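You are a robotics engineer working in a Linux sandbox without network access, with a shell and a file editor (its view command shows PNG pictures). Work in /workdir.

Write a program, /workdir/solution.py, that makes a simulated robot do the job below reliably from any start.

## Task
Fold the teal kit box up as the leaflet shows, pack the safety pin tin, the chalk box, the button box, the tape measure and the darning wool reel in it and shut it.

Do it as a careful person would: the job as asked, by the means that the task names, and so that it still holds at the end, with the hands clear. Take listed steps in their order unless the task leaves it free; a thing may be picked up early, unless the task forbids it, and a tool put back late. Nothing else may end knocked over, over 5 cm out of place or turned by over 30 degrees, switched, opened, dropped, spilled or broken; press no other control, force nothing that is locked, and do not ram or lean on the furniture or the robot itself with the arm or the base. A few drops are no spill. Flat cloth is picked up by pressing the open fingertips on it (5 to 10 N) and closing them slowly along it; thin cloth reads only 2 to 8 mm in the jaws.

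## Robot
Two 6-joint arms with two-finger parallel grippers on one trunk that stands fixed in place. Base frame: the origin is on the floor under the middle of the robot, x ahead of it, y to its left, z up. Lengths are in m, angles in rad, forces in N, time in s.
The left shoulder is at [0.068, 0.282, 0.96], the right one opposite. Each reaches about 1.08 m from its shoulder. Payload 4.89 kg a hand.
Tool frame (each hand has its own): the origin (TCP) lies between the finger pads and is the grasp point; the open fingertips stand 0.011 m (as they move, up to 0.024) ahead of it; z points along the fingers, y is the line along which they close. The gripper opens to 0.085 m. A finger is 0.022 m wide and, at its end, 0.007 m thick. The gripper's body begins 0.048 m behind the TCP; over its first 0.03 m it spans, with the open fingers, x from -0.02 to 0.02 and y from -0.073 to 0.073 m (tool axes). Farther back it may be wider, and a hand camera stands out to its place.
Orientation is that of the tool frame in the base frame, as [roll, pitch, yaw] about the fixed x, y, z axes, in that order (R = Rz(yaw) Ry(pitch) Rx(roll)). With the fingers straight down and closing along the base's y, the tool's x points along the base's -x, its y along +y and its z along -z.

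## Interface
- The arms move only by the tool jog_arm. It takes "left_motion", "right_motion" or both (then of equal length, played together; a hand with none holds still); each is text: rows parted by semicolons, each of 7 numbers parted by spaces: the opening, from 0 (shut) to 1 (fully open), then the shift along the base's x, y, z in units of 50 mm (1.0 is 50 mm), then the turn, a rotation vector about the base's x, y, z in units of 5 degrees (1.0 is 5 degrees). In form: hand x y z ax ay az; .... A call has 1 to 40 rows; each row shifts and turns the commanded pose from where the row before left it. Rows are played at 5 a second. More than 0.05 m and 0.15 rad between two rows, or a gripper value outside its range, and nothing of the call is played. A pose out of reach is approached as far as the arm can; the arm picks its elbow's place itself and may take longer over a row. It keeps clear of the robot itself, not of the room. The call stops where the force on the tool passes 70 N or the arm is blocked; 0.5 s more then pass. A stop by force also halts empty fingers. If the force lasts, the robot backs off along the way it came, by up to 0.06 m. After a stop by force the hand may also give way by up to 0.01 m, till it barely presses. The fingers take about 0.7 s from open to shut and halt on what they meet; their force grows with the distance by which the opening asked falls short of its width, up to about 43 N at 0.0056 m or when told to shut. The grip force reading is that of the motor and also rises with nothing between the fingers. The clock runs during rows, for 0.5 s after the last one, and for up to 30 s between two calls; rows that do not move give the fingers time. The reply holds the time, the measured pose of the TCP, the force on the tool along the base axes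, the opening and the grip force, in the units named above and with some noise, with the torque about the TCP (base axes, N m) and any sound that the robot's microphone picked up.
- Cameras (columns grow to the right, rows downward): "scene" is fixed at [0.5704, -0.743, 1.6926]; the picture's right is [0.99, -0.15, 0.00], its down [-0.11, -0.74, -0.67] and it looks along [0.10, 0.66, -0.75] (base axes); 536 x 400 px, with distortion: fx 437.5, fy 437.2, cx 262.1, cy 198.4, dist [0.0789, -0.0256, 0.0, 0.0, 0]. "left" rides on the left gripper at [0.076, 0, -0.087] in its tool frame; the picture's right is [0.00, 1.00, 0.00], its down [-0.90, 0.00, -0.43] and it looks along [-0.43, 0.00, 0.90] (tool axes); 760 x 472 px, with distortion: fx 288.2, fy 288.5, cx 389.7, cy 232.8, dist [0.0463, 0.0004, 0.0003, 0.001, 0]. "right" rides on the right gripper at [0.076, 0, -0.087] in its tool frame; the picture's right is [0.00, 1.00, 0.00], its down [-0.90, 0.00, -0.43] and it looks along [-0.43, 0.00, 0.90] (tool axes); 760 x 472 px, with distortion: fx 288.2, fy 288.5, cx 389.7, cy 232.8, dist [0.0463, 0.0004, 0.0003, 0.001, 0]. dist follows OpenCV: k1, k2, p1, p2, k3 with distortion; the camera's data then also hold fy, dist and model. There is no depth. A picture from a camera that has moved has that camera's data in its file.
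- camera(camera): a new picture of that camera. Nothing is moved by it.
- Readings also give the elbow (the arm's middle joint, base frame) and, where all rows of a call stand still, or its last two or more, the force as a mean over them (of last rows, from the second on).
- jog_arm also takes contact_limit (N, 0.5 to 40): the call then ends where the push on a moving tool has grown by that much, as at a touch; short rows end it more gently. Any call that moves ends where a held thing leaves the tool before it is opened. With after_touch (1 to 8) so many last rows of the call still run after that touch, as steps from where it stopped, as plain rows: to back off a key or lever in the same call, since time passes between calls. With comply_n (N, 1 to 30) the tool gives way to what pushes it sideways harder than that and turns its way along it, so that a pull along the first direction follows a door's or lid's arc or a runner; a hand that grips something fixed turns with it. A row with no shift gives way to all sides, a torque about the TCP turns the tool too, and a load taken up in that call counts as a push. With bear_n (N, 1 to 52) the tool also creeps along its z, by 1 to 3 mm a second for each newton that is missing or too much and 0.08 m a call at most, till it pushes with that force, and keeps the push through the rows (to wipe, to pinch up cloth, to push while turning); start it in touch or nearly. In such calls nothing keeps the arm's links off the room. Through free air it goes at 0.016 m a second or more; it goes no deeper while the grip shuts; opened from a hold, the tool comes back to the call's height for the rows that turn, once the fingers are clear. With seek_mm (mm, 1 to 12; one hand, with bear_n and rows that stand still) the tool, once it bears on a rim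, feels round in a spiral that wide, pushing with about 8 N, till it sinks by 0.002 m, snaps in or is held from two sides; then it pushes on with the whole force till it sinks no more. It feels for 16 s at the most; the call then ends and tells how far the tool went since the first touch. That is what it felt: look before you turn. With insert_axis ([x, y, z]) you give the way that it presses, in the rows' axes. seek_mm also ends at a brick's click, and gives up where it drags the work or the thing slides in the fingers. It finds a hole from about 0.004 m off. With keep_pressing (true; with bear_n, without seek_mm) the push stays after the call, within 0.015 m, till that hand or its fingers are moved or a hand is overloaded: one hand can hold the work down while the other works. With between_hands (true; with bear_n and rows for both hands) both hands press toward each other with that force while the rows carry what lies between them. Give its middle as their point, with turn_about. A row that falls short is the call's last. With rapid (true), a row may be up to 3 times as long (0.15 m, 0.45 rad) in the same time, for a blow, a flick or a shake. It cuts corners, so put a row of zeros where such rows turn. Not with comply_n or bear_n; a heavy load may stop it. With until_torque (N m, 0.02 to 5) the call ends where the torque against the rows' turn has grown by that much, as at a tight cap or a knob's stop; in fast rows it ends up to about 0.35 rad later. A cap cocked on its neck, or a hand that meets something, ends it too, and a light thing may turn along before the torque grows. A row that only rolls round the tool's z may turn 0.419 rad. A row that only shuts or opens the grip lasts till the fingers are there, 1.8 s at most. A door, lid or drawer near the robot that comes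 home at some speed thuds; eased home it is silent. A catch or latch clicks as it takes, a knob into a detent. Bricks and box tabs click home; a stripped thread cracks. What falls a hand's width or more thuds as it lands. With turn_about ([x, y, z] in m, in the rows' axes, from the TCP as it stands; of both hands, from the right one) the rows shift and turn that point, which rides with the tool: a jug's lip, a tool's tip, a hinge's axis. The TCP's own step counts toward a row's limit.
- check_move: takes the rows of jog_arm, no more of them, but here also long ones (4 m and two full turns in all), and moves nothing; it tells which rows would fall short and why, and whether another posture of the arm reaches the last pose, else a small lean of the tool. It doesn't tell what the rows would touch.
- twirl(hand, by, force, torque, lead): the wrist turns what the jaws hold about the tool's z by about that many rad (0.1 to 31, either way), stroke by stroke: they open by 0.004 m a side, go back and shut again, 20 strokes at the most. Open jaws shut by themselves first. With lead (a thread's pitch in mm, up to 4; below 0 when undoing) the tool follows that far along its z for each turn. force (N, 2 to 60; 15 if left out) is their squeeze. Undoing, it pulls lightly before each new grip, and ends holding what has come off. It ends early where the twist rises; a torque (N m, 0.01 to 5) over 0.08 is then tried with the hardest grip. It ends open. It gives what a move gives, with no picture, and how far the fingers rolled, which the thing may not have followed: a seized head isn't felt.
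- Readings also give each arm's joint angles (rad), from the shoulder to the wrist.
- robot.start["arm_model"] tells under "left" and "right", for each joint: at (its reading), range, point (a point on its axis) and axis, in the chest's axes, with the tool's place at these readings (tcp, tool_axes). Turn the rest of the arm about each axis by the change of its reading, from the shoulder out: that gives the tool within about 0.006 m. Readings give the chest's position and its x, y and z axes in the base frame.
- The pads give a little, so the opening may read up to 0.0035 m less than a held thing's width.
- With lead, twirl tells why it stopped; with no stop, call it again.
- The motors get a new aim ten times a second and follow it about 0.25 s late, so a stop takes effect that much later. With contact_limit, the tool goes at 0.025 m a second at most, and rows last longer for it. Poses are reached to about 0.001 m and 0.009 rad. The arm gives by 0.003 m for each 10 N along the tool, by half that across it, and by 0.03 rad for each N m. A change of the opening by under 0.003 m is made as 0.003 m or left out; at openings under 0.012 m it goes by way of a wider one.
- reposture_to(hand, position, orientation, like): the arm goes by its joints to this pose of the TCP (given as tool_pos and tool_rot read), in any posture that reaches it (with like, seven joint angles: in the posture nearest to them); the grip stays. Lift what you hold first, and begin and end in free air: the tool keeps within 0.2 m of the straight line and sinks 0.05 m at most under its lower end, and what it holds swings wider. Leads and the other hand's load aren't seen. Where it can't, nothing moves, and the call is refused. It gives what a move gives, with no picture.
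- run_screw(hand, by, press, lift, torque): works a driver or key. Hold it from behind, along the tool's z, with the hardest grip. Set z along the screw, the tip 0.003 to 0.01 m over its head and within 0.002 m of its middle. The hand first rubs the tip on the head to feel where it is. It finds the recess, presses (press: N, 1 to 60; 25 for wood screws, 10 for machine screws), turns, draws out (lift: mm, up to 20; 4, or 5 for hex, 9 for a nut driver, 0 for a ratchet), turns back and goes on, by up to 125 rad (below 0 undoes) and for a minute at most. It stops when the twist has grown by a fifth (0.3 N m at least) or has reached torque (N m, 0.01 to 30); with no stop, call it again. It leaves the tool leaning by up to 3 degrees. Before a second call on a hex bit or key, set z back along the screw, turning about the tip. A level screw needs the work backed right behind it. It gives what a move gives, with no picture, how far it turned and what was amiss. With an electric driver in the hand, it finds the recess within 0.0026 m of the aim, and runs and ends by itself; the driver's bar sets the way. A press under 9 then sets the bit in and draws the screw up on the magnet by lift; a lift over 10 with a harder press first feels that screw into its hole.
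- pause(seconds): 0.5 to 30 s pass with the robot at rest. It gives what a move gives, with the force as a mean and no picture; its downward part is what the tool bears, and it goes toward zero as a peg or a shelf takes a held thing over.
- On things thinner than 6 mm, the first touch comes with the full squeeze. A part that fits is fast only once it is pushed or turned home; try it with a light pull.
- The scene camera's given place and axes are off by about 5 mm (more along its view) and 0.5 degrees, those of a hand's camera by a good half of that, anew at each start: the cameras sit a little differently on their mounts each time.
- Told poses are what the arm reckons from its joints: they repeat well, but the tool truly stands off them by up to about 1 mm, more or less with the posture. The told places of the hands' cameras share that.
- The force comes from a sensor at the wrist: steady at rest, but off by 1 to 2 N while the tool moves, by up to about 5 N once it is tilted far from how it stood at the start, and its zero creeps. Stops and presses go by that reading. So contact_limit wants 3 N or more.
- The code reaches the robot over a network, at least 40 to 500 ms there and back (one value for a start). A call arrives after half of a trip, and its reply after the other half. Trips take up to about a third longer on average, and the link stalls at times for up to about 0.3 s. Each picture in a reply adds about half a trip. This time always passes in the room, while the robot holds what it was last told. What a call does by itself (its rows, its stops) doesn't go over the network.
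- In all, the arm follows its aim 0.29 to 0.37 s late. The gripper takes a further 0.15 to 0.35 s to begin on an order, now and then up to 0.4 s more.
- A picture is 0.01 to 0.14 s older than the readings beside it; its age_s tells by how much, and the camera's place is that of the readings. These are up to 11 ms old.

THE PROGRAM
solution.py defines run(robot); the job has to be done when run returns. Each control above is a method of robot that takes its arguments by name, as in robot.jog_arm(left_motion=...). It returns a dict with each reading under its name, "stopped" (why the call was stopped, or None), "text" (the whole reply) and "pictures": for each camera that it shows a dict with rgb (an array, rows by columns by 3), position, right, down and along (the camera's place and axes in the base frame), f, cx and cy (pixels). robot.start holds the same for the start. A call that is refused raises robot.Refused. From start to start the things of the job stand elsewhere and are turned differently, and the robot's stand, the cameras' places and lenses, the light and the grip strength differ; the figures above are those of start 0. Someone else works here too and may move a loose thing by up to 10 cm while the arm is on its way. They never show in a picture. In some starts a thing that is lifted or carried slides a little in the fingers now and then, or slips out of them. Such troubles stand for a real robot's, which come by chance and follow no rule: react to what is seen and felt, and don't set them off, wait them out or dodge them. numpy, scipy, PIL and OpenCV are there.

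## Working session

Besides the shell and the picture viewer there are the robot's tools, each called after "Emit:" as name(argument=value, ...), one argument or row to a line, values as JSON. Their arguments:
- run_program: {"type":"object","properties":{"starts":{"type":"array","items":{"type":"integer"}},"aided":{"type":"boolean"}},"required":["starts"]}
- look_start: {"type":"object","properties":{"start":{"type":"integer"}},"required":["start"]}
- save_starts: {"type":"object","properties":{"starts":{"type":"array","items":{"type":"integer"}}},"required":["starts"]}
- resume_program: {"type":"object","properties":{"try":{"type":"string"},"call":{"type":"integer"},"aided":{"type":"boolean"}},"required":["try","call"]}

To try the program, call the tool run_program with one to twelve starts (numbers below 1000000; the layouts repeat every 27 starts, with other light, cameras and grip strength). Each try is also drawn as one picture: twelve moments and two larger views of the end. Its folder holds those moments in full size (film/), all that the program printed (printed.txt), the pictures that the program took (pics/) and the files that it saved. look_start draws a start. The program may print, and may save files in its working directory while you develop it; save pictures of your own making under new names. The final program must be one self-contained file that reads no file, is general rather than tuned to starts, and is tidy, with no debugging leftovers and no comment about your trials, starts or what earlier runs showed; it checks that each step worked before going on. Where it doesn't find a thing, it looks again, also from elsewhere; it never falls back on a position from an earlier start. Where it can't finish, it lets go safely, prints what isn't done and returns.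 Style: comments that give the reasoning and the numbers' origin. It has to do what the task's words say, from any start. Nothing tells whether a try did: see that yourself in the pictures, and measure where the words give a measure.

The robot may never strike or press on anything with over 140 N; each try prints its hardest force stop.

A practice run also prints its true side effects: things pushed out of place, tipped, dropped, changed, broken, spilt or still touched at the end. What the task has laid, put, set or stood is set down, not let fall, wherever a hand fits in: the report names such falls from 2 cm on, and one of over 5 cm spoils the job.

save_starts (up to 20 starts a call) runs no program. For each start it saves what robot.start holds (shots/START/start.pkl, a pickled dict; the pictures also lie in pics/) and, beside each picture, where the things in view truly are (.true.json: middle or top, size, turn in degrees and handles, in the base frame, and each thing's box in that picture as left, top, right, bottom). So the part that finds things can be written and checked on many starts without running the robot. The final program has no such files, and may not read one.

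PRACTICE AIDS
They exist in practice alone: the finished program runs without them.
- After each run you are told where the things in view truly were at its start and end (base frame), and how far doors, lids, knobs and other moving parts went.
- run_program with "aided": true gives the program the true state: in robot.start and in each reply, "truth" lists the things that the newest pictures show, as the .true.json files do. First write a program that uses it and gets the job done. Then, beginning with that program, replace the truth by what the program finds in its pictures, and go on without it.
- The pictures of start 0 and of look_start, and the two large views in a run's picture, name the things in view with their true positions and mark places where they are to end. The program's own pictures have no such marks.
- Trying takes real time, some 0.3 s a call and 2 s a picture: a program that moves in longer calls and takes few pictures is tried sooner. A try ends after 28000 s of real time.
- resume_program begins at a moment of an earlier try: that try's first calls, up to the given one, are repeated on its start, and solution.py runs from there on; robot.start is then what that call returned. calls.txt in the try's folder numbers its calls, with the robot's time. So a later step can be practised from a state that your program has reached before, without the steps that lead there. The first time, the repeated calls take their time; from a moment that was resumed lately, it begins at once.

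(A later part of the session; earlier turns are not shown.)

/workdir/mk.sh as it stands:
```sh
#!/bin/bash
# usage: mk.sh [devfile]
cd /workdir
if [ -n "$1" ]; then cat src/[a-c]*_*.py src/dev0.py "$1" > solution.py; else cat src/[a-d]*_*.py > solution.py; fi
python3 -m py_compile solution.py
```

```bash
cd /workdir && sed -n 1100,1660p solution.py
```

```text
        arms.move(LEFT, self.aside(start, vec(0, 0.005, 0.06)), start, way(0, 15, 30, gap=0), way(20, 20, 35, gap=0),
                  way(35, 18, 35, gap=0.013), way(50, 18, 35, gap=0.025), way(70, 18, 40, reach=0.03, gap=0.03),
                  way(88, 18, 55, reach=0.025), way(90, 25, 70, reach=0.024))
        arms.move(LEFT, way(90, 35, 90, reach=0.024), way(90, 50, 100, 20, 0.026), way(90, 50, 100, 10, 0.04),
                  self.pinch_way(0.036, step=0.008))
        arms.go([self.pinch_way(0.022), self.pinch_way(0.0075, step=0.002)], [self.over(0, -0.03, 0.1, rest, 0.03)])

    def press_tabs_home(self):
        """The right hand presses on the ridge beside the left one, with 40 to 60 N, till both
        tabs click. Wall, ear and inner wall are 9 mm together: a tighter pinch brings the tabs
        over their slots, a looser one lets them slide down, so both are tried."""
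        arms, axes = self.arms, stance(40, 20)

        def poke(height, step=0.04):
            return self.touch(vec(-0.06, HALF - RIDGE - 0.001, height), -W, axes, step)

        arms.move(RIGHT, self.over(-0.05, 0.03, 0.1, axes), poke(0.075), poke(0.062, 0.006))
        for gap, height in ((0.0075, 0.03), (0.003, 0.026), (0.009, 0.023)):
            arms.move(LEFT, self.pinch_way(gap))
            arms.move(RIGHT, poke(height, 0.003))
            arms.wait(1.5)
            arms.move(RIGHT, poke(0.062, 0.008))
            if arms.clicks >= 2:
                break
        arms.move(RIGHT, poke(0.075, 0.01), self.over(-0.05, 0, 0.1, axes))
        # Wide open, the jaws also come free of a wall that springs back. The fingertips
        # draw back by 13 mm as they open, so the hand itself hardly moves.
        arms.move(LEFT, self.at((PINCH, HALF, 0.021), stance(), FULL_GAP, 0.01))

    def fold_front(self):
        """The tabs can't be seen in their slots; their two clicks tell that they have locked."""
        def fold():
            self.roll_over()
            self.press_tabs_home()

        def locked():
            clicked = self.arms.clicks >= 2
            roll = dict.fromkeys(("front wall", "ridge", "inner wall"), 90 if clicked else 50)
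            if clicked:     # the ears in the roll now hold the sides square
                roll.update(dict.fromkeys((*WALLS, ear_name(1, 1), ear_name(-1, 1)), 90))
            self.box = self.box.folded(roll)
            self.look({"front wall": range(0, 96, 5)})
            return clicked and self.box.angles["front wall"] > 82

        self.arms.clicks = 0
        self.insist(fold, locked, "the front wall does not lock")

    def lid_way(self, wall, lid, reach, gap=0.0, step=0.012):
        """The leading finger on the lid's outside, `reach` from its crease, with the back wall
        and the lid at these angles. The hand leans back by up to 60 degrees: just so far that
        wide open jaws have their other fingertip behind the upright back wall."""
        along, inward = swing(-V, wall + lid)
        crease = vec(0, -HALF, CARD / 2) + WALL * swing(-V, wall)[0]
        point = crease + reach * along - CARD / 2 * inward
        axes = stance(0, np.degrees(np.arccos(max((point[1] + HALF + CARD / 2) / FULL_GAP, 0.5))))
        corners = FINGER_END[:, :1] * axes[:, 1] - FINGER_END[:, 1:] * axes[:, 2]
        rim = point - corners[np.argmax(corners @ inward)]
        return self.at(rim - axes[:, 1] * gap / 2, axes, gap, step)

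    def lift_lid(self):
        """Lifts the near wing ajar, gets a finger under it and pinches it at 55 degrees. By it
        the lid is swung up by 60 degrees about the foot of the back wall, and let go at 30."""
        arms, foot, crease = self.arms, vec(0, -HALF, CARD / 2), vec(-LID_HALF, -0.24, CARD / 2)
        along, inward = swing(-U, 55)
        axes = turn("y", -35) @ stance(0, 30, 90)

        def way(degrees, gap, shift=(0, 0, 0), step=0.025):
            """The outer pad flat on the wing, 25 mm from its crease, with the lid at this angle."""
            spin = turn("x", -degrees)
            tip = crease + 0.025 * along + max(gap - CARD, 0) / 2 * inward + shift
            return self.at(foot + spin @ (tip - foot), spin @ axes, gap, step)

        self.set_ajar(RIGHT, "near wing", *tuck_grip("near wing"), 16, self.hold_lid())
        arms.move(RIGHT, self.aside(arms.aim[RIGHT], -0.03 * U, step=0.012), way(0, 0.036, (-0.055, 0, 0.01)))
        arms.move(RIGHT, way(0, 0.036, (-0.04, 0, -0.014), 0.012), way(0, 0.036, (-0.018, 0, -0.014), 0.008),
                  way(0, 0.036, step=0.008), way(0, 0))
        arms.move(LEFT, self.risen(LEFT, 0.09), *self.hold(0, -0.02, stance(0, -20), 15))
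        arms.move(RIGHT, *[way(d, 0) for d in (*range(5, 61, 5), *range(55, 29, -5))], way(30, 0.036, step=0.04))
        arms.move(RIGHT, self.aside(way(30, 0.036), vec(-0.05, -0.02, 0.04)),
                  self.aside(way(30, 0), vec(-0.05, -0.1, 0.06)))

    def raise_back_wall(self):
        """Pushes the back wall upright against its ears. Only the shut lid keeps it there;
        till then it stays about 40 degrees up, which leaves the box open for packing."""
        arms, way = self.arms, self.lid_way

        def fold():
            if self.box.angles["back wall"] < 15:
                self.lift_lid()
            else:
                arms.move(LEFT, *self.hold(0, -0.02, stance(0, -20), 15))
            # Going under the flap, the hand leans less: that keeps it over the things on the board.
            under = self.at((0, -0.33, 0.02), stance(0, 45), step=0.012)
            behind = self.aside(under, -0.035 * V)
            arms.move(RIGHT, behind.moved(0.12 * W), behind, under,
                      *[way(d, 5, reach, step=0.025) for d, reach in ((15, 0.19), (30, 0.19), (45, 0.17), (55, 0.15),
                                                                     (65, 0.148), (78, 0.08))], way(91, 10, 0.04))
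            arms.wait(SET_TIME)
            arms.move(RIGHT, *[way(d, 0, reach, step=0.025) for d, reach in ((75, 0.1), (60, 0.15), (30, 0.19))],
                      self.at((0, -0.37, 0.11), stance(0, 60)), self.at((0, -0.35, 0.22), stance(0, 20)))

        def raised():
            self.box = self.box.folded({"back wall": 38, "lid": 4, "near wing": 28})
            self.look_at_lid({"near wing": range(0, 60, 4)})
            return self.box.angles["back wall"] > 28

        self.insist(fold, raised, "the back wall does not stay up")

    def look_at_lid(self, tucks=()):
        """From places that are clear of the lid however far it is open."""
        self.look({"back wall": range(0, 100, 3), "lid": range(-10, 100, 4), **dict(tucks)}, ["flap"],
                  {LEFT: vec(-0.02, 0.09, 0.2), RIGHT: vec(-0.04, -0.29, 0.23)})

    def hold_lid(self):
        """Waypoints that press the lid onto the board. They follow its arc, so that the box
        does not slide: it only tips up on its back wall."""
        axes, reach = stance(0, -25), 0.1
        arc = [self.over(*(reach * swing(-V, d)[0] - HALF * V + 0.008 * W), axes, 0.012) for d in (45, 30, 15, 2)]
        return [arc[0].moved(0.03 * W), *arc, self.hold(0, -HALF - reach, axes, 45)[-1]]

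    def fold_tucks(self):
        """The wings and the flap are bent with the lid held down on the board. The flap is bent
        less: it keeps the lid shut by springing against the front wall."""
        def still_out():
            return [name for name, wanted in TUCKS.items() if self.box.angles[name] < wanted - 10]

        def fold():
            holding = self.hold_lid()
            self.arms.move(LEFT, *holding)
            for name in still_out():
                self.raise_panel(RIGHT, name, *tuck_grip(name), 16, 105 if name == "flap" else 150, holding[-1:])
            self.arms.move(RIGHT, self.at((-0.04, -0.44, 0.18), stance()))
            # Tipped up, the box is nearly in balance: a finger on its floor brings it down again.
            self.arms.move(LEFT, *holding[::-1], self.over(0, -0.045, 0.1, stance()),
                           self.over(0, -0.045, 0.05, stance()), self.over(0, -0.04, CARD, stance(), 0.008))

        def folded():
            self.box = self.box.folded({"back wall": 29, **TUCKS})
            self.look_at_lid(dict.fromkeys(TUCKS, range(0, 110, 4)))
            return not still_out()

        self.insist(fold, folded, "the lid's wings and flap do not stay up")

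    def swing_lid_over(self):
        """The right hand pushes the lid over to 60 degrees, with its rear finger keeping the
        back wall upright. The left one braces the front wall against that push."""
        arms, way = self.arms, self.lid_way
        brace = self.touch(vec(0, HALF + CARD / 2, 0.045), -V, stance(0, -50, -90), 0.008)
        # The jaws open only as the lid rises, or their lower finger would meet the board.
        start = way(np.clip(self.box.angles["back wall"] - 6, 15, 28), 0, 0.15, 0.02, 0.04)
        arms.go([self.aside(brace, vec(0, 0.03, 0.07)), self.aside(brace, 0.01 * V), brace],
                [self.aside(start, vec(0, -0.08, 0.06)), self.aside(start, -0.06 * V), start])
        arms.move(RIGHT, way(35, 5, 0.148, 0.02, 0.025), *[way(d, 5, 0.148, FULL_GAP, 0.025) for d in (45, 55, 65)],
                  way(78, 5, 0.09, FULL_GAP, 0.02),
                  *[way(91, d, reach, FULL_GAP) for d, reach in ((10, 0.07), (28, 0.062), (45, 0.06), (60, 0.062))])
        arms.shift(LEFT, self.box.axes @ (0, 0.03, 0.01), step=0.02)

    def tuck_flap_in(self):
        """The left hand bends the flap in behind the front wall and acts as a shoehorn while
        the right one lowers the lid; then it presses the lid home with 12 N."""
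        arms, axes, flat = self.arms, stance(0, -12, -90), stance(0, 0, -90)

        def horn(v, w, step=0.008):
            return self.touch(vec(0, v, w), -V, axes, step)

        def on_flap(flap, depth, clear=0.0, step=0.008):
            """Against the tip of the flap at this angle, reaching `depth` below it."""
            along, inward = swing(-V, 90 + 61 + flap)
            tip = vec(0, -HALF, CARD / 2 + WALL) + LID * swing(-V, 90 + 61)[0] + TUCK * along - CARD / 2 * inward
            return horn(*(tip + depth * axes[:, 2] + clear * V)[1:], step)

        arms.move(LEFT, on_flap(55, 0.012, 0.02, 0.04), on_flap(55, 0.012), on_flap(70, 0.016), on_flap(85, 0.02),
                  on_flap(100, 0.023))
        # The horn ends 5 mm over the ridge and 6 mm inside the inner wall.
        arms.go([horn(0.069, 0.063, 0.002), horn(0.073, 0.062, 0.002)],
                [self.lid_way(90, 70, 0.066, FULL_GAP, 0.004), self.lid_way(90, 79, 0.07, FULL_GAP, 0.004)])
        arms.move(LEFT, horn(0.09, 0.065), horn(0.09, 0.11, 0.03), self.over(0, 0.073, 0.105, flat),
                  self.over(0, 0.073, WALL + CARD - 12 / STIFFNESS, flat, 0.008))
        arms.wait(SET_TIME)
        arms.go([self.over(0, 0.073, 0.08, flat, 0.008), self.over(0, 0.16, 0.18, flat)],
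                [self.aside(arms.aim[RIGHT], vec(0, -0.02, 0.02), step=0.008),
                 self.aside(arms.aim[RIGHT], vec(0, -0.1, 0.15))])

    def shut(self):
        """The lid has no catch, so it is checked after it has had time to spring back."""
        def close():
            self.swing_lid_over()
            self.tuck_flap_in()

        def stays_shut():
            self.arms.wait(2)
            self.box = self.box.folded(dict.fromkeys(PANELS.keys() - {"floor", "far tab", "near tab"}, 90))
            views = self.views_from({hand: self.at((-0.03, v, 0.2), stance())
                                     for hand, v in ((LEFT, 0.16), (RIGHT, -0.22))})
            if not self.place_box(views, loose=("back wall", "lid")):
                self.box = self.box.folded({"back wall": 55, "lid": 45, **TUCKS})
                self.look_at_lid()
            wall, lid = self.box.angles["back wall"], self.box.angles["lid"]
            return wall > 84 and wall + lid > 177       # the lid's front edge within 8 mm of the ridge

        self.look_at_lid()
        self.insist(close, stays_shut, "the lid does not stay shut")


# ---------------------------------------------------------------- packing
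# Each hand waits beyond its own end of the box, where it also sees that end of the board.
PARK = {LEFT: vec(-0.02, 0.27, 0.15), RIGHT: vec(-0.02, -0.43, 0.15)}
# Further viewpoints take in the box, the lid, and what lies farther out.
SEARCH = [PARK, {LEFT: vec(0.03, 0.02, 0.2), RIGHT: vec(0.06, -0.53, 0.22)},
          {LEFT: vec(0.06, 0.42, 0.22), RIGHT: vec(0.03, -0.14, 0.26)}]
FREE_FLOOR = vec(0.078, 0.073)    # half the floor that the wings and the flap leave free
SQUEEZE = 0.0025                  # jaws this far under an item's width hold it with 6 to 20 N
RELEASE = 0.005                   # and this far over it let go without shoving its neighbours
FLAT = 10                         # degrees of slope up to which an item counts as lying flat


def heading(way):
    """The hand's yaw (degrees), told by the line along which its jaws close."""
    return np.degrees(np.arctan2(-way.axes[0, 1], way.axes[1, 1]))


def levelling(way, lie, most):
    """The turn that lays a held item flat, as far as the hand then leans by `most` degrees."""
    axis = np.cross(lie.axes[:, 2] * np.copysign(1, lie.axes[2, 2]), W)
    spin = axis / (np.linalg.norm(axis) + 1e-9) * np.radians(lie.tilt)
    turns = [cv2.Rodrigues(part * spin)[0] for part in np.linspace(1, 0, 11)]
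    return next((level for level in turns if -(level @ way.axes)[2, 2] > np.cos(np.radians(most))), turns[-1])


def resting(way, lie, spin, place):
    """The waypoint at which a held item, turned by `spin`, rests on a place; and its lie there."""
    turned = Way(way.tip, spin @ way.axes, way.gap)
    held = lie.carried(way, turned)
    there = turned.moved(place - (*held.middle[:2], held.bottom))
    return there, lie.carried(way, there)


class Packing(Folding):
    """Finds the things and sets them in the box, planning each grip and path round what is known."""

    def __init__(self, robot):
        super().__init__(robot)
        self.lies = {}      # how each item that no hand holds was last seen

    def obstacles(self, but=None):
        return np.vstack([self.box.body(), *(lie.body for item, lie in self.lies.items() if item is not but)])

    def over_floor(self, lie):
        return np.all(abs(self.box.local(lie.middle)[:2]) < HALF)

    def view(self, camera):
        view = super().view(camera)
        for lie in self.lies.values():
            view.hide(lie.body)
        return view

    def place_box(self, views, scans=None, loose=()):
        """What lies in the box goes along with it."""
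        before, inside = self.box, [lie for lie in self.lies.values() if self.over_floor(lie)]
        fits = super().place_box(views, scans, loose)
        for lie in inside:
            self.lies[lie.item] = lie.carried(Way(before.origin, before.axes), Way(self.box.origin, self.box.axes))
        return fits

    def follow_box(self, view):
        """Finds the box anew if a close picture shows it over 4 mm (12 pixels) off its place."""
< truncated lines 267-276 >

    def travel(self, hand, goal, held=None):
        """Goes to a waypoint, or as near above it as is free, low over what stands between:
        what slips from low down does not go far."""
        start, points, load = self.arms.aim[hand], self.obstacles(), []
        if held:
            body = (held.body - start.tip) @ start.axes
            load = [((body.max(0) + body.min(0)) / 2, np.ptp(body, axis=0) / 2)]
        count = int(max(np.linalg.norm(goal.tip - start.tip) / 0.025, start.angle_to(goal) / 0.14)) + 1
        ways = [self.under_sky(start.toward(goal, part), points, load) for part in np.linspace(0, 1, count + 1)]
        heights = maximum_filter1d([way.tip[2] for way in ways], 3)
        self.arms.move(hand, *[way.moved((height - way.tip[2]) * W) for way, height in zip(ways, heights)],
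                       ways[-1], carrying=bool(held))
        self.arms.trim(hand)

    def park(self, hand):
        way = self.at(PARK[hand], stance(), FULL_GAP)
        if np.linalg.norm(self.arms.aim[hand].tip - way.tip) > 0.02:
            self.travel(hand, way)

    def search(self, item):
        """Looks over the board for the items whose place is not known, till this one is seen.
        One that lies askew fits its flat outline badly, so less is asked from round to round."""
        for spots, limit in zip(SEARCH, (0.1, 0.2, 0.35)):
            for hand in sorted(HANDS, key=lambda hand: -abs(spots[hand][1])):
                self.travel(hand, self.at(spots[hand], stance(), FULL_GAP))
            views = [self.view(hand) for hand in HANDS]
            self.place_box(views, loose=["back wall"])
            for wanted in ITEMS:
                found = [pair[0] for view in views if wanted not in self.lies
                         and (pair := spot_item(wanted, view, self.box.origin[2], self.on_board))]
                if found and min(lie.misfit for lie in found) < limit:
                    self.lies[wanted] = min(found, key=lambda lie: lie.misfit)
            if item in self.lies:
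                return
        raise Failed("the %s was not found" % item.name)

    def on_board(self, point):
        """Whether a point is on the board that the blank lay on, or a hand's width off it."""
        return np.all(abs(self.box.local(point)[:2] - (0.045, -0.07)) < (0.2, 0.52))

    def sight(self, hand, item):
        """Looks down at an item from two places, which tells its height and slope as well.
        Returns whether it was made out."""
        sightings = []
        for aside in (0.035, -0.035, -0.1, 0.1, 0):
            lie = self.lies[item]
            tip = self.box.local(lie.middle) + (0.036, aside, 0.045)
            tip[0] = min(tip[0], 0.13)      # no farther out than the blank lay
            ways = [self.at(tip, stance(forward), FULL_GAP) for forward in (0, 12, 24)]
            self.travel(hand, next((way for way in ways if self.arms.reaches(hand, way.moved(0.04 * W))), ways[-1]))
            found = spot_item(item, self.view(hand), lie.middle[2] - item.half[2],
                              lambda point: np.linalg.norm(point - lie.middle) < 0.13)
            # A right fit misses by under 9 %; lying askew, a thing misses its flat outline by up to 35 %.
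            if not found or found[0].misfit > 0.35:
                continue
            if np.linalg.norm(found[0].middle - lie.middle) > 0.025:    # it has been moved
                sightings = []
            sightings.append(found[1])
            self.lies[item] = found[0]
            if len(sightings) > 1:
                level = self.box.origin[2] + CARD * self.over_floor(found[0])
                self.lies[item] = settle_item(found[0], sightings[-2:], level)
                if self.lies[item].misfit < 0.09:
                    return True
                self.lies[item] = found[0]
        del self.lies[item]
        return False

    def grips(self, lie):
        """The ways to take an item for which there is room, the handiest first. Each is the
        waypoint with the jaws still open, the item's width, and how far off the way in begins."""
        item, points, options = lie.item, self.obstacles(but=lie.item), []
        for across in (*np.c_[RING, np.zeros(len(RING))][::1 if item.round else 6], W, -W):
            width, closing = 2 * (item.body @ across).max(), lie.axes @ across
            if abs(closing[2]) > 0.45 or closing[1] < -0.3:     # too steep, or too far for the wrist
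                continue
            along = closing * closing[2] - W
            along /= np.linalg.norm(along)
            for lean in (0, 15, -15, 30, -30):
                axes = np.c_[np.cross(closing, along), closing, along] @ turn("y", lean)
                tip = lie.middle + 0.004 * axes[:, 2]
                tip[2] = max(tip[2], lie.bottom + 0.005 + PAD_HALF * abs(axes[2, 0]) + width / 2 * abs(axes[2, 1]))
                # Upright hands, little turn of the wrist and wide open jaws are liked best.
                options += [(abs(lean) + 30 * (1 - closing[1]) + 20 * abs(closing[2]) - 1000 * play,
                             Way(tip, axes, width + play), width) for play in (0.02, 0.012, 0.006)]
        for _, way, width in sorted(options, key=lambda option: option[0]):
            for back in np.arange(0, 0.2, 0.01):
                before = way.moved(-back * way.axes[:, 2])
                if before.room(points) < 0.002:
                    break
                if back > 0.025 and self.under_sky(before, points) is before:
                    yield way, width, back
                    break

    def slot_for(self, way, lie):
        """Where the hand that holds an item best sets it down in the box: at its slot, or
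        beside it if its neighbours ask for that. Returns the waypoint and the room left there."""
        item, points = lie.item, self.obstacles(but=lie.item)
        points = points[np.all(abs(self.box.local(points)[:, :2]) < 0.19, 1)]
        level, options = levelling(way, lie, 15), []
        for yaw in (0, 90, -90):
            spin = turn("z", self.box.yaw + yaw - heading(way)) @ level
            if not item.round and (abs((spin @ lie.axes)[1, 0]) > 0.7) != item.turned:
                continue
            for shift in sorted(grid(*[np.arange(-0.012, 0.013, 0.002)] * 2, [0]), key=np.linalg.norm):
                there, laid = resting(way, lie, spin, self.box.world(item.slot + shift + CARD * W))
                spare = (FREE_FLOOR - abs(self.box.local(laid.body)[:, :2])).min()
                # 3 mm of room covers the pictures' error; beyond that, nearness to the slot counts.
                room = min(there.moved(gap=way.gap + SQUEEZE + RELEASE).room(points), laid.room(points), spare, 0.003)
                options.append((room - np.linalg.norm(shift) / 10 - way.angle_to(there) / 1e4, there, room))
                if room == 0.003:
                    break
        return max(options, key=lambda option: option[0], default=(0, None, -1))[1:]

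    def spot_for(self, hand, way, lie):
        """Where the hand best sets an item down on the board, to take it anew."""
        points = self.obstacles(but=lie.item)
        spin = turn("z", self.box.yaw - heading(way)) @ levelling(way, lie, 40)
        places = PARK[hand] * V + grid((-0.04, 0, 0.04), (-0.04, 0, 0.04), [0])
        options = [resting(way, lie, spin, self.box.world(place)) for place in places]
        return max(options, key=lambda pair: pair[1].room(points))[0]

    def choose_grip(self, hand, lie, must_pack):
        """A grip, and whether it will do for setting the item into the box."""
        options = []
        for way, width, back in islice(self.grips(lie), 40):
            if self.arms.reaches(hand, way) and self.arms.reaches(hand, way.moved(-back * way.axes[:, 2])):
                there, room = self.slot_for(way.moved(gap=width - SQUEEZE), lie) if lie.tilt < FLAT else (None, -1)
                options.append((room if there and self.arms.reaches(hand, there) else -1, (way, width, back)))
                if room > 0.002 or len(options) > 8:
                    break
        if not options:
            raise Failed("no hand gets at the " + lie.item.name)
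        room, grip = max(options, key=lambda option: option[0])
        return (grip, True) if room > (-0.5 if must_pack else 0.001) else (options[0][1], False)

    def pick(self, hand, lie, way, width, back):
        """Takes an item. Returns how it shows in the hand's picture, or None if it was not there."""
        arms, before = self.arms, way.moved(-back * way.axes[:, 2])
        self.travel(hand, before)
        arms.move(hand, before)
        if not arms.move(hand, way.moved(step=0.01), contact_limit=4):
            arms.move(hand, way.moved(gap=width - SQUEEZE, step=0.005), *[way.moved(gap=width - SQUEEZE)] * 3)
            view = self.view(hand)
            reach, miss = nearest_patch(view, lie.item, lie.reach(view))
            if arms.holds(hand) and miss < 15:
                return reach
            arms.move(hand, way)
        arms.move(hand, before)
        return None

    def in_hand(self, hand, expected, first):
        """How the held item lies now, by how it has shifted in the hand's picture."""
        if not self.arms.holds(hand):
            raise Slipped("the jaws are empty")
        view = self.view(hand)
        view.hide(expected.body)
        self.follow_box(view)
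        reach, miss = nearest_patch(view, expected.item, first)
        if not 2 < miss < 60:       # pixels: less is noise, more is not this item
            return expected
        return fit_item(expected, [(view, expected.reach(view) + reach - first)], rise=0.004, tilt=8)

    def fetch(self, hand, item, must_pack):
        """Moves an item into the box or, if it can't be taken in a way that fits there, to a
        free spot. Returns whether it was set down in the box."""
        arms, lie = self.arms, self.lies[item]
        (grip, width, back), packing = self.choose_grip(hand, lie, must_pack)
        first = self.pick(hand, lie, grip, width, back)
        if first is None:
            return False
        del self.lies[item]

        def target(held):
            return self.slot_for(arms.aim[hand], held)[0] if packing else self.spot_for(hand, arms.aim[hand], held)

        arms.shift(hand, -back * grip.axes[:, 2], step=0.015, carrying=True)
        held = lie.carried(grip, arms.aim[hand])
        self.travel(hand, target(held).moved(0.06 * W), held)
        held, way = self.in_hand(hand, lie.carried(grip, arms.aim[hand]), first), arms.aim[hand]
        there = target(held) or way.moved(-0.06 * W)
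        self.travel(hand, there.moved(0.035 * W), held)
        # Aimed a little too deep, it goes down till the floor bears the item.
        arms.move(hand, there.moved(-0.003 * W, step=0.008), carrying=True, contact_limit=4)
        if not arms.holds(hand):
            raise Slipped("the jaws are empty")
        self.lies[item] = held.carried(way, arms.aim[hand])
        arms.shift(hand, (0, 0, 0), step=0.003, gap=width + RELEASE)
        arms.shift(hand, 0.03 * W, step=0.01)
        return packing

    def let_go(self):
        """Sets down what is being carried on whatever is under it, and backs out."""
        for hand in HANDS:
            if self.arms.holds(hand) and self.arms.width(hand) > 0.015:
                self.arms.shift(hand, -0.25 * W, step=0.01, contact_limit=4)    # no thing is carried higher
        self.arms.back_out()

    def is_in(self, lie):
        """Whether an item is clear of the lid, its wings and its flap."""
        body = self.box.local(lie.body)
        return np.all(abs(body[:, :2]) < FREE_FLOOR + 0.001) and body[:, 2].max() < WALL - 0.004

    def is_neat(self, lie):
        """Whether it lies on the floor at its slot, and so leaves room for the others."""
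        off = self.box.local(vec(*lie.middle[:2], lie.bottom)) - lie.item.slot
        skew = abs(lie.axes[:, 0] @ self.box.axes[:, int(not lie.item.turned)])
        return np.linalg.norm(off[:2]) < 0.007 and off[2] < 0.011 and (lie.item.round or skew < 0.12)

    def pack_item(self, item):
        """What has fallen into the box is taken up again too, and set down properly."""
        laid = 0
        for attempt in range(9):
            if item not in self.lies:
                self.search(item)
            hand = LEFT if self.box.local(self.lies[item].middle)[1] > -0.15 else RIGHT
            self.park(OTHER[hand])
            if not self.sight(hand, item):
                continue
            lie = self.lies[item]
            if laid and self.is_in(lie) and (laid > 1 or self.is_neat(lie)):
                return
            try:
                laid += self.fetch(hand, item, must_pack=attempt > 2)
            except Slipped:
                laid = 0
                self.arms.wait(1)
            except Blocked:
                laid = 0
                self.let_go()
        raise Failed("the %s could not be packed" % item.name)

    def all_in(self):
        """The items that a look into the box from above shows to be in it."""
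        self.park(RIGHT)
        self.travel(LEFT, self.at((0.04, 0, 0.09), stance(), FULL_GAP))
        view = self.view(LEFT)
        self.follow_box(view)
        return [item for item, lie in self.lies.items()
                if self.is_in(lie) and nearest_patch(view, item, lie.reach(view))[1] < 10]

    def pack(self):
        """Packs the things in the task's order, and again any that the last look misses."""
        packed = []
        for _ in range(3):
            for item in ITEMS:
                if item not in packed:
                    self.pack_item(item)
            packed = self.all_in()
            if len(packed) == len(ITEMS):
                return
        raise Failed("not all things are seen in the box")


# ---------------------------------------------------------------- the job
def run(robot):
    job = Packing(robot)
    steps = [("find the blank", job.survey),
             ("draw it within reach", job.draw_near),
             ("fold up the far side", lambda: job.fold_side(1)),
             ("fold up the near side", lambda: job.fold_side(-1)),
             ("fold in the back ears", lambda: job.fold_ears(-1)),
             ("fold in the front ears", lambda: job.fold_ears(1)),
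             ("roll the front wall over and lock it", job.fold_front),
             ("raise the back wall", job.raise_back_wall),
             ("fold in the lid's wings and flap", job.fold_tucks),
             ("pack the five things", job.pack),
             ("shut the box", job.shut)]
    for number, (_, step) in enumerate(steps):
        try:
            step()
        except (Failed, robot.Refused) as trouble:
            print("Stopped: %s. Not done: %s." % (trouble, "; ".join(name for name, _ in steps[number:])))
            with suppress(Failed, robot.Refused):
                job.let_go()
            return
    print("The box is folded, packed and shut.")
```

```bash
cd /workdir && sed -i 's/till then it stays about 40 degrees up, which leaves/till then it stays 30 to 40 degrees up, which leaves/' src/c2_fold.py && ./mk.sh && grep -n "30 to 40 degrees" solution.py && cp solution.py v/solution_final_a.py && md5sum solution.py
```

```text
1183:        till then it stays 30 to 40 degrees up, which leaves the box open for packing."""
0660393e612b0dfcf4a34e48798afeec  solution.py
```

Emit:
run_program(
  starts=[119,120,121,122,124,125,126,127,128,129,131,132],
)

```text
start 119: the program ran to its end; ended at 590 s after 317 calls; force stops 0; side effects: none; picture: runs/048_start119/film.png
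truly, at the start (base frame, m): teal kit box middle [0.715, 0.032, 0.91], turned 180.0 degrees; safety pin tin middle [0.715, 0.325, 0.918], turned -86.0 degrees; teal kit box inside top [0.715, 0.03, 0.912], turned 180.0 degrees; chalk box middle [0.63, 0.325, 0.917], turned -93.0 degrees; button box middle [0.67, -0.405, 0.918], turned -85.0 degrees; tape measure middle [0.8, 0.325, 0.918], turned -90.0 degrees; darning wool reel middle [0.77, -0.405, 0.919], turned -90.0 degrees; teal kit box right front ear middle [0.602, 0.144, 0.91], turned to -0.0 degrees (shut 90.0, open 0.0); teal kit box inner wall middle [0.715, 0.204, 0.91], turned to -0.0 degrees (shut 90.0, open 0.0); teal kit box wall top middle [0.715, 0.175, 0.91], turned to -0.0 degrees (shut 90.0, open 0.0); teal kit box front wall middle [0.715, 0.145, 0.91], turned to -0.0 degrees (shut 90.0, open 0.0); teal kit box right side middle [0.602, 0.032, 0.91], turned to -0.0 degrees (shut 90.0, open 0.0); teal kit box right lid wing middle [0.612, -0.193, 0.91], turned to 0.0 degrees (shut 90.0, open 0.0); teal kit box right back ear middle [0.602, -0.081, 0.91], turned to 0.0 degrees (shut 90.0, open 0.0); teal kit box left front ear middle [0.828, 0.144, 0.91], turned to -0.0 degrees (shut 90.0, open 0.0); black project board middle [0.715, -0.04, 0.904], turned -90.0 degrees
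truly, at the end (base frame, m): teal kit box middle [0.677, 0.031, 0.91], turned -179.0 degrees; teal kit box wall top middle [0.676, 0.115, 0.963], turned to 93.4 degrees (shut 90.0, open 0.0); teal kit box front wall middle [0.676, 0.118, 0.937], turned to 89.5 degrees (shut 90.0, open 0.0); teal kit box right front ear middle [0.619, 0.114, 0.937], turned to 89.6 degrees (shut 90.0, open 0.0); teal kit box lid flap middle [0.676, 0.106, 0.941], turned to 87.6 degrees (shut 90.0, open 0.0); teal kit box inner wall middle [0.676, 0.111, 0.937], turned to 85.8 degrees (shut 90.0, open 0.0); teal kit box back wall middle [0.679, -0.056, 0.937], turned to 87.9 degrees (shut 90.0, open 0.0); teal kit box right back ear middle [0.622, -0.053, 0.937], turned to 89.5 degrees (shut 90.0, open 0.0); teal kit box lid middle [0.678, 0.024, 0.963], turned to 92.2 degrees (shut 90.0, open 0.0); teal kit box right lid wing middle [0.595, 0.026, 0.943], turned to 88.0 degrees (shut 90.0, open 0.0); teal kit box right side middle [0.591, 0.03, 0.937], turned to 89.6 degrees (shut 90.0, open 0.0); teal kit box left lid wing middle [0.76, 0.029, 0.943], turned to 88.0 degrees (shut 90.0, open 0.0); teal kit box left side middle [0.764, 0.033, 0.937], turned to 89.6 degrees (shut 90.0, open 0.0); black project board middle [0.717, -0.04, 0.904], turned -90.0 degrees; leaflet middle [1.017, 0.006, 1.037], turned -82.0 degrees; clothes brush middle [0.91, 0.46, 0.918], turned -176.0 degrees
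truly, parts that move: teal kit box right front ear turns from 90 (shut) to 0 (open) degrees: -0 at the start, -46.8 to 146.5 on the way, 89.6 at the end; teal kit box inner wall turns from 90 (shut) to 0 (open) degrees: -0 at the start, -0 to 121.5 on the way, 85.8 at the end; teal kit box wall top turns from 90 (shut) to 0 (open) degrees: -0 at the start, -0 to 94.9 on the way, 93.4 at the end; teal kit box front wall turns from 90 (shut) to 0 (open) degrees: -0 at the start, -0 to 90.8 on the way, 89.5 at the end; teal kit box right side turns from 90 (shut) to 0 (open) degrees: -0 at the start, -0 to 151.6 on the way, 89.6 at the end; teal kit box right lid wing turns from 90 (shut) to 0 (open) degrees: 0 at the start, 0 to 146.9 on the way, 88 at the end; teal kit box right back ear turns from 90 (shut) to 0 (open) degrees: 0 at the start, -46.7 to 146.3 on the way, 89.5 at the end; teal kit box left front ear turns from 90 (shut) to 0 (open) degrees: -0 at the start, -52.3 to 145 on the way, 89.6 at the end
The box is folded, packed and shut.

start 120: the program ran to its end; ended at 726 s after 314 calls; force stops 0; side effects: none; picture: runs/048_start120/film.png
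truly, at the start (base frame, m): teal kit box middle [0.715, 0.032, 0.91], turned 180.0 degrees; safety pin tin middle [0.715, 0.325, 0.918], turned -86.0 degrees; teal kit box inside top [0.715, 0.03, 0.912], turned 180.0 degrees; chalk box middle [0.63, 0.325, 0.917], turned -93.0 degrees; button box middle [0.67, -0.405, 0.918], turned -85.0 degrees; tape measure middle [0.8, 0.325, 0.918], turned -90.0 degrees; darning wool reel middle [0.77, -0.405, 0.919], turned -90.0 degrees; teal kit box inner wall middle [0.715, 0.204, 0.91], turned to -0.0 degrees (shut 90.0, open 0.0); teal kit box right front ear middle [0.602, 0.144, 0.91], turned to -0.0 degrees (shut 90.0, open 0.0); teal kit box wall top middle [0.715, 0.175, 0.91], turned to -0.0 degrees (shut 90.0, open 0.0); teal kit box right back ear middle [0.602, -0.081, 0.91], turned to 0.0 degrees (shut 90.0, open 0.0); teal kit box front wall middle [0.715, 0.145, 0.91], turned to -0.0 degrees (shut 90.0, open 0.0); teal kit box right lid wing middle [0.612, -0.193, 0.91], turned to 0.0 degrees (shut 90.0, open 0.0); teal kit box right side middle [0.602, 0.032, 0.91], turned to -0.0 degrees (shut 90.0, open 0.0); teal kit box left front ear middle [0.828, 0.144, 0.91], turned to -0.0 degrees (shut 90.0, open 0.0); teal kit box back wall middle [0.715, -0.082, 0.91], turned to -0.0 degrees (shut 90.0, open 0.0)
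truly, at the end (base frame, m): teal kit box middle [0.681, 0.035, 0.91], turned -178.0 degrees; teal kit box wall top middle [0.678, 0.119, 0.963], turned to 93.7 degrees (shut 90.0, open 0.0); teal kit box front wall middle [0.678, 0.122, 0.937], turned to 89.5 degrees (shut 90.0, open 0.0); teal kit box lid flap middle [0.678, 0.111, 0.941], turned to 86.5 degrees (shut 90.0, open 0.0); teal kit box right front ear middle [0.621, 0.117, 0.937], turned to 89.6 degrees (shut 90.0, open 0.0); teal kit box inner wall middle [0.678, 0.115, 0.937], turned to 86.2 degrees (shut 90.0, open 0.0); teal kit box back wall middle [0.683, -0.052, 0.937], turned to 87.6 degrees (shut 90.0, open 0.0); teal kit box lid middle [0.681, 0.028, 0.963], turned to 92.5 degrees (shut 90.0, open 0.0); teal kit box right back ear middle [0.626, -0.05, 0.937], turned to 89.5 degrees (shut 90.0, open 0.0); teal kit box right lid wing middle [0.598, 0.029, 0.943], turned to 88.0 degrees (shut 90.0, open 0.0); teal kit box right side middle [0.594, 0.032, 0.937], turned to 89.6 degrees (shut 90.0, open 0.0); teal kit box left lid wing middle [0.763, 0.034, 0.943], turned to 88.0 degrees (shut 90.0, open 0.0); black project board middle [0.716, -0.04, 0.904], turned -90.0 degrees; teal kit box left side middle [0.767, 0.038, 0.937], turned to 89.6 degrees (shut 90.0, open 0.0); leaflet middle [0.969, -0.025, 1.037], turned -89.0 degrees; clothes brush middle [0.91, 0.46, 0.918], turned -176.0 degrees
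truly, parts that move: teal kit box inner wall turns from 90 (shut) to 0 (open) degrees: -0 at the start, -0 to 109.4 on the way, 86.2 at the end; teal kit box right front ear turns from 90 (shut) to 0 (open) degrees: -0 at the start, -52.2 to 144.5 on the way, 89.6 at the end; teal kit box wall top turns from 90 (shut) to 0 (open) degrees: -0 at the start, -0 to 97.3 on the way, 93.7 at the end; teal kit box right back ear turns from 90 (shut) to 0 (open) degrees: 0 at the start, -52.2 to 146.4 on the way, 89.5 at the end; teal kit box front wall turns from 90 (shut) to 0 (open) degrees: -0 at the start, -0 to 90.7 on the way, 89.5 at the end; teal kit box right lid wing turns from 90 (shut) to 0 (open) degrees: 0 at the start, 0 to 147.2 on the way, 88 at the end; teal kit box right side turns from 90 (shut) to 0 (open) degrees: -0 at the start, -0 to 153.1 on the way, 89.6 at the end; teal kit box left front ear turns from 90 (shut) to 0 (open) degrees: -0 at the start, -38.3 to 143.6 on the way, 89.6 at the end
The box is folded, packed and shut.

start 121: the program ran to its end; ended at 575 s after 315 calls; force stops 0; side effects: none; picture: runs/048_start121/film.png
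truly, at the start (base frame, m): teal kit box middle [0.715, 0.031, 0.91], turned 180.0 degrees; safety pin tin middle [0.715, 0.325, 0.918], turned -86.0 degrees; teal kit box inside top [0.715, 0.03, 0.912], turned 180.0 degrees; chalk box middle [0.63, 0.325, 0.917], turned -93.0 degrees; button box middle [0.67, -0.405, 0.918], turned -85.0 degrees; tape measure middle [0.8, 0.325, 0.918], turned -90.0 degrees; darning wool reel middle [0.77, -0.405, 0.919], turned -90.0 degrees; teal kit box right lid wing middle [0.612, -0.193, 0.91], turned to 0.0 degrees (shut 90.0, open 0.0); teal kit box right back ear middle [0.602, -0.081, 0.91], turned to 0.0 degrees (shut 90.0, open 0.0); teal kit box lid middle [0.715, -0.19, 0.91], turned to 0.0 degrees (shut 90.0, open 0.0); teal kit box lid flap middle [0.715, -0.293, 0.91], turned to 0.0 degrees (shut 90.0, open 0.0); teal kit box back wall middle [0.715, -0.082, 0.91], turned to -0.0 degrees (shut 90.0, open 0.0); teal kit box right side middle [0.602, 0.031, 0.91], turned to -0.0 degrees (shut 90.0, open 0.0); black project board middle [0.715, -0.04, 0.904], turned -90.0 degrees; teal kit box right front ear middle [0.602, 0.144, 0.91], turned to -0.0 degrees (shut 90.0, open 0.0); teal kit box left lid wing middle [0.818, -0.193, 0.91], turned to 0.0 degrees (shut 90.0, open 0.0)
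truly, at the end (base frame, m): teal kit box middle [0.679, 0.032, 0.91], turned -179.0 degrees; teal kit box wall top middle [0.677, 0.116, 0.963], turned to 93.4 degrees (shut 90.0, open 0.0); teal kit box front wall middle [0.677, 0.119, 0.937], turned to 89.5 degrees (shut 90.0, open 0.0); teal kit box right front ear middle [0.62, 0.115, 0.937], turned to 89.6 degrees (shut 90.0, open 0.0); teal kit box lid flap middle [0.678, 0.107, 0.941], turned to 86.6 degrees (shut 90.0, open 0.0); teal kit box inner wall middle [0.678, 0.112, 0.937], turned to 86.4 degrees (shut 90.0, open 0.0); teal kit box back wall middle [0.68, -0.056, 0.937], turned to 87.6 degrees (shut 90.0, open 0.0); teal kit box lid middle [0.679, 0.025, 0.963], turned to 92.6 degrees (shut 90.0, open 0.0); teal kit box right back ear middle [0.622, -0.052, 0.937], turned to 89.5 degrees (shut 90.0, open 0.0); teal kit box right lid wing middle [0.596, 0.027, 0.943], turned to 88.0 degrees (shut 90.0, open 0.0); teal kit box right side middle [0.592, 0.031, 0.937], turned to 89.6 degrees (shut 90.0, open 0.0); teal kit box left lid wing middle [0.761, 0.029, 0.943], turned to 88.0 degrees (shut 90.0, open 0.0); teal kit box left side middle [0.765, 0.033, 0.937], turned to 89.6 degrees (shut 90.0, open 0.0); black project board middle [0.716, -0.04, 0.904], turned -90.0 degrees; leaflet middle [0.998, 0.02, 1.037], turned -84.0 degrees; clothes brush middle [0.91, 0.46, 0.918], turned -176.0 degrees
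truly, parts that move: teal kit box right lid wing turns from 90 (shut) to 0 (open) degrees: 0 at the start, 0 to 148.6 on the way, 88 at the end; teal kit box right back ear turns from 90 (shut) to 0 (open) degrees: 0 at the start, -56.1 to 146.4 on the way, 89.5 at the end; teal kit box lid turns from 90 (shut) to 0 (open) degrees: 0 at the start, -0.1 to 92.6 on the way, 92.6 at the end; teal kit box lid flap turns from 90 (shut) to 0 (open) degrees: 0 at the start, -0.6 to 107.4 on the way, 86.6 at the end; teal kit box back wall turns from 90 (shut) to 0 (open) degrees: -0 at the start, -0 to 90.5 on the way, 87.6 at the end; teal kit box right side turns from 90 (shut) to 0 (open) degrees: -0 at the start, -0.1 to 154.2 on the way, 89.6 at the end; teal kit box right front ear turns from 90 (shut) to 0 (open) degrees: -0 at the start, -56.1 to 144.9 on the way, 89.6 at the end; teal kit box left lid wing turns from 90 (shut) to 0 (open) degrees: 0 at the start, 0 to 146.7 on the way, 88 at the end
The box is folded, packed and shut.

start 122: the program ran to its end; ended at 638 s after 319 calls; force stops 0; side effects: none; picture: runs/048_start122/film.png
truly, at the start (base frame, m): teal kit box middle [0.765, -0.018, 0.91], turned 180.0 degrees; safety pin tin middle [0.765, 0.275, 0.918], turned -86.0 degrees; teal kit box inside top [0.765, -0.02, 0.912], turned 180.0 degrees; chalk box middle [0.68, 0.275, 0.917], turned -93.0 degrees; button box middle [0.72, -0.455, 0.918], turned -85.0 degrees; tape measure middle [0.85, 0.275, 0.918], turned -90.0 degrees; darning wool reel middle [0.82, -0.455, 0.919], turned -90.0 degrees; teal kit box right lid wing middle [0.662, -0.243, 0.91], turned to 0.0 degrees (shut 90.0, open 0.0); teal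 kit box right back ear middle [0.652, -0.131, 0.91], turned to 0.0 degrees (shut 90.0, open 0.0); teal kit box lid middle [0.765, -0.24, 0.91], turned to 0.0 degrees (shut 90.0, open 0.0); teal kit box lid flap middle [0.765, -0.343, 0.91], turned to 0.0 degrees (shut 90.0, open 0.0); teal kit box right side middle [0.652, -0.018, 0.91], turned to -0.0 degrees (shut 90.0, open 0.0); teal kit box back wall middle [0.765, -0.132, 0.91], turned to -0.0 degrees (shut 90.0, open 0.0); black project board middle [0.765, -0.09, 0.904], turned -90.0 degrees; teal kit box right front ear middle [0.652, 0.094, 0.91], turned to -0.0 degrees (shut 90.0, open 0.0); teal kit box left lid wing middle [0.868, -0.243, 0.91], turned to 0.0 degrees (shut 90.0, open 0.0)
truly, at the end (base frame, m): teal kit box middle [0.731, -0.016, 0.91], turned -178.0 degrees; teal kit box wall top middle [0.729, 0.067, 0.963], turned to 92.8 degrees (shut 90.0, open 0.0); teal kit box front wall middle [0.729, 0.07, 0.937], turned to 89.5 degrees (shut 90.0, open 0.0); teal kit box lid flap middle [0.729, 0.059, 0.941], turned to 87.4 degrees (shut 90.0, open 0.0); teal kit box right front ear middle [0.671, 0.065, 0.937], turned to 89.6 degrees (shut 90.0, open 0.0); teal kit box inner wall middle [0.729, 0.063, 0.937], turned to 86.4 degrees (shut 90.0, open 0.0); teal kit box back wall middle [0.733, -0.104, 0.937], turned to 87.8 degrees (shut 90.0, open 0.0); teal kit box lid middle [0.731, -0.023, 0.963], turned to 92.3 degrees (shut 90.0, open 0.0); teal kit box right back ear middle [0.676, -0.101, 0.937], turned to 89.5 degrees (shut 90.0, open 0.0); teal kit box right lid wing middle [0.648, -0.022, 0.943], turned to 88.0 degrees (shut 90.0, open 0.0); teal kit box right side middle [0.644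, -0.019, 0.937], turned to 89.5 degrees (shut 90.0, open 0.0); teal kit box left lid wing middle [0.814, -0.018, 0.943], turned to 88.0 degrees (shut 90.0, open 0.0); black project board middle [0.766, -0.09, 0.904], turned -90.0 degrees; teal kit box left side middle [0.818, -0.014, 0.937], turned to 89.5 degrees (shut 90.0, open 0.0); leaflet middle [1.068, -0.059, 1.037], turned -94.0 degrees; clothes brush middle [0.96, 0.41, 0.918], turned -176.0 degrees
truly, parts that move: teal kit box right lid wing turns from 90 (shut) to 0 (open) degrees: 0 at the start, 0 to 146 on the way, 88 at the end; teal kit box right back ear turns from 90 (shut) to 0 (open) degrees: 0 at the start, -43.8 to 145.9 on the way, 89.5 at the end; teal kit box lid turns from 90 (shut) to 0 (open) degrees: 0 at the start, 0 to 92.3 on the way, 92.3 at the end; teal kit box lid flap turns from 90 (shut) to 0 (open) degrees: 0 at the start, 0 to 105.8 on the way, 87.4 at the end; teal kit box right side turns from 90 (shut) to 0 (open) degrees: -0 at the start, -0.1 to 150.8 on the way, 89.5 at the end; teal kit box back wall turns from 90 (shut) to 0 (open) degrees: -0 at the start, -0 to 90.5 on the way, 87.8 at the end; teal kit box right front ear turns from 90 (shut) to 0 (open) degrees: -0 at the start, -43.9 to 146.2 on the way, 89.6 at the end; teal kit box left lid wing turns from 90 (shut) to 0 (open) degrees: 0 at the start, 0 to 148 on the way, 88 at the end
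The box is folded, packed and shut.

start 124: the program ran to its end; ended at 617 s after 315 calls; force stops 0; side effects: none; picture: runs/048_start124/film.png
truly, at the start (base frame, m): teal kit box middle [0.715, 0.032, 0.91], turned 180.0 degrees; safety pin tin middle [0.715, 0.325, 0.918], turned -86.0 degrees; teal kit box inside top [0.715, 0.03, 0.912], turned 180.0 degrees; chalk box middle [0.63, 0.325, 0.917], turned -93.0 degrees; button box middle [0.67, -0.405, 0.918], turned -85.0 degrees; tape measure middle [0.8, 0.325, 0.918], turned -90.0 degrees; darning wool reel middle [0.77, -0.405, 0.919], turned -90.0 degrees; teal kit box right lid wing middle [0.612, -0.193, 0.91], turned to 0.0 degrees (shut 90.0, open 0.0); teal kit box right back ear middle [0.602, -0.081, 0.91], turned to 0.0 degrees (shut 90.0, open 0.0); teal kit box right front ear middle [0.602, 0.144, 0.91], turned to -0.0 degrees (shut 90.0, open 0.0); teal kit box right side middle [0.602, 0.032, 0.91], turned to -0.0 degrees (shut 90.0, open 0.0); teal kit box inner wall middle [0.715, 0.204, 0.91], turned to -0.0 degrees (shut 90.0, open 0.0); teal kit box lid middle [0.715, -0.19, 0.91], turned to 0.0 degrees (shut 90.0, open 0.0); teal kit box wall top middle [0.715, 0.175, 0.91], turned to -0.0 degrees (shut 90.0, open 0.0); teal kit box back wall middle [0.715, -0.082, 0.91], turned to -0.0 degrees (shut 90.0, open 0.0); teal kit box front wall middle [0.715, 0.145, 0.91], turned to -0.0 degrees (shut 90.0, open 0.0)
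truly, at the end (base frame, m): teal kit box middle [0.677, 0.033, 0.91], turned -179.0 degrees; teal kit box wall top middle [0.676, 0.116, 0.963], turned to 94.8 degrees (shut 90.0, open 0.0); teal kit box front wall middle [0.675, 0.12, 0.937], turned to 89.5 degrees (shut 90.0, open 0.0); teal kit box lid flap middle [0.676, 0.109, 0.941], turned to 86.0 degrees (shut 90.0, open 0.0); teal kit box right front ear middle [0.618, 0.115, 0.937], turned to 89.6 degrees (shut 90.0, open 0.0); teal kit box inner wall middle [0.676, 0.113, 0.937], turned to 85.5 degrees (shut 90.0, open 0.0); teal kit box back wall middle [0.679, -0.055, 0.937], turned to 87.6 degrees (shut 90.0, open 0.0); teal kit box lid middle [0.677, 0.026, 0.963], turned to 92.6 degrees (shut 90.0, open 0.0); teal kit box right back ear middle [0.622, -0.052, 0.937], turned to 89.5 degrees (shut 90.0, open 0.0); teal kit box right lid wing middle [0.595, 0.027, 0.943], turned to 88.0 degrees (shut 90.0, open 0.0); teal kit box right side middle [0.591, 0.031, 0.937], turned to 89.8 degrees (shut 90.0, open 0.0); teal kit box left lid wing middle [0.76, 0.031, 0.943], turned to 88.1 degrees (shut 90.0, open 0.0); teal kit box left side middle [0.764, 0.035, 0.937], turned to 89.9 degrees (shut 90.0, open 0.0); black project board middle [0.717, -0.04, 0.904], turned -90.0 degrees; leaflet middle [1.012, 0.039, 1.037], turned -96.0 degrees; clothes brush middle [0.91, 0.46, 0.918], turned -176.0 degrees
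truly, parts that move: teal kit box right lid wing turns from 90 (shut) to 0 (open) degrees: 0 at the start, 0 to 147.1 on the way, 88 at the end; teal kit box right back ear turns from 90 (shut) to 0 (open) degrees: 0 at the start, -53.3 to 147.7 on the way, 89.5 at the end; teal kit box right front ear turns from 90 (shut) to 0 (open) degrees: -0 at the start, -53.4 to 145.7 on the way, 89.6 at the end; teal kit box right side turns from 90 (shut) to 0 (open) degrees: -0 at the start, -0 to 153.4 on the way, 89.8 at the end; teal kit box inner wall turns from 90 (shut) to 0 (open) degrees: -0 at the start, -0 to 109.5 on the way, 85.5 at the end; teal kit box lid turns from 90 (shut) to 0 (open) degrees: 0 at the start, -0.1 to 92.6 on the way, 92.6 at the end; teal kit box wall top turns from 90 (shut) to 0 (open) degrees: -0 at the start, -0 to 97.9 on the way, 94.8 at the end; teal kit box back wall turns from 90 (shut) to 0 (open) degrees: -0 at the start, -0 to 90.5 on the way, 87.6 at the end
The box is folded, packed and shut.

start 125: the program ran to its end; ended at 741 s after 356 calls; force stops 0; side effects: none; picture: runs/048_start125/film.png
truly, at the start (base frame, m): teal kit box middle [0.715, 0.031, 0.91], turned 180.0 degrees; safety pin tin middle [0.715, 0.325, 0.918], turned -86.0 degrees; teal kit box inside top [0.715, 0.03, 0.912], turned 180.0 degrees; chalk box middle [0.63, 0.325, 0.917], turned -93.0 degrees; button box middle [0.67, -0.405, 0.918], turned -85.0 degrees; tape measure middle [0.8, 0.325, 0.918], turned -90.0 degrees; darning wool reel middle [0.77, -0.405, 0.919], turned -90.0 degrees; teal kit box right lid wing middle [0.612, -0.193, 0.91], turned to 0.0 degrees (shut 90.0, open 0.0); teal kit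 box right back ear middle [0.602, -0.081, 0.91], turned to 0.0 degrees (shut 90.0, open 0.0); teal kit box right front ear middle [0.602, 0.144, 0.91], turned to -0.0 degrees (shut 90.0, open 0.0); teal kit box lid middle [0.715, -0.19, 0.91], turned to 0.0 degrees (shut 90.0, open 0.0); teal kit box lid flap middle [0.715, -0.293, 0.91], turned to 0.0 degrees (shut 90.0, open 0.0); teal kit box back wall middle [0.715, -0.082, 0.91], turned to -0.0 degrees (shut 90.0, open 0.0); teal kit box inner wall middle [0.715, 0.204, 0.91], turned to -0.0 degrees (shut 90.0, open 0.0); teal kit box wall top middle [0.715, 0.175, 0.91], turned to -0.0 degrees (shut 90.0, open 0.0); teal kit box right side middle [0.602, 0.031, 0.91], turned to -0.0 degrees (shut 90.0, open 0.0)
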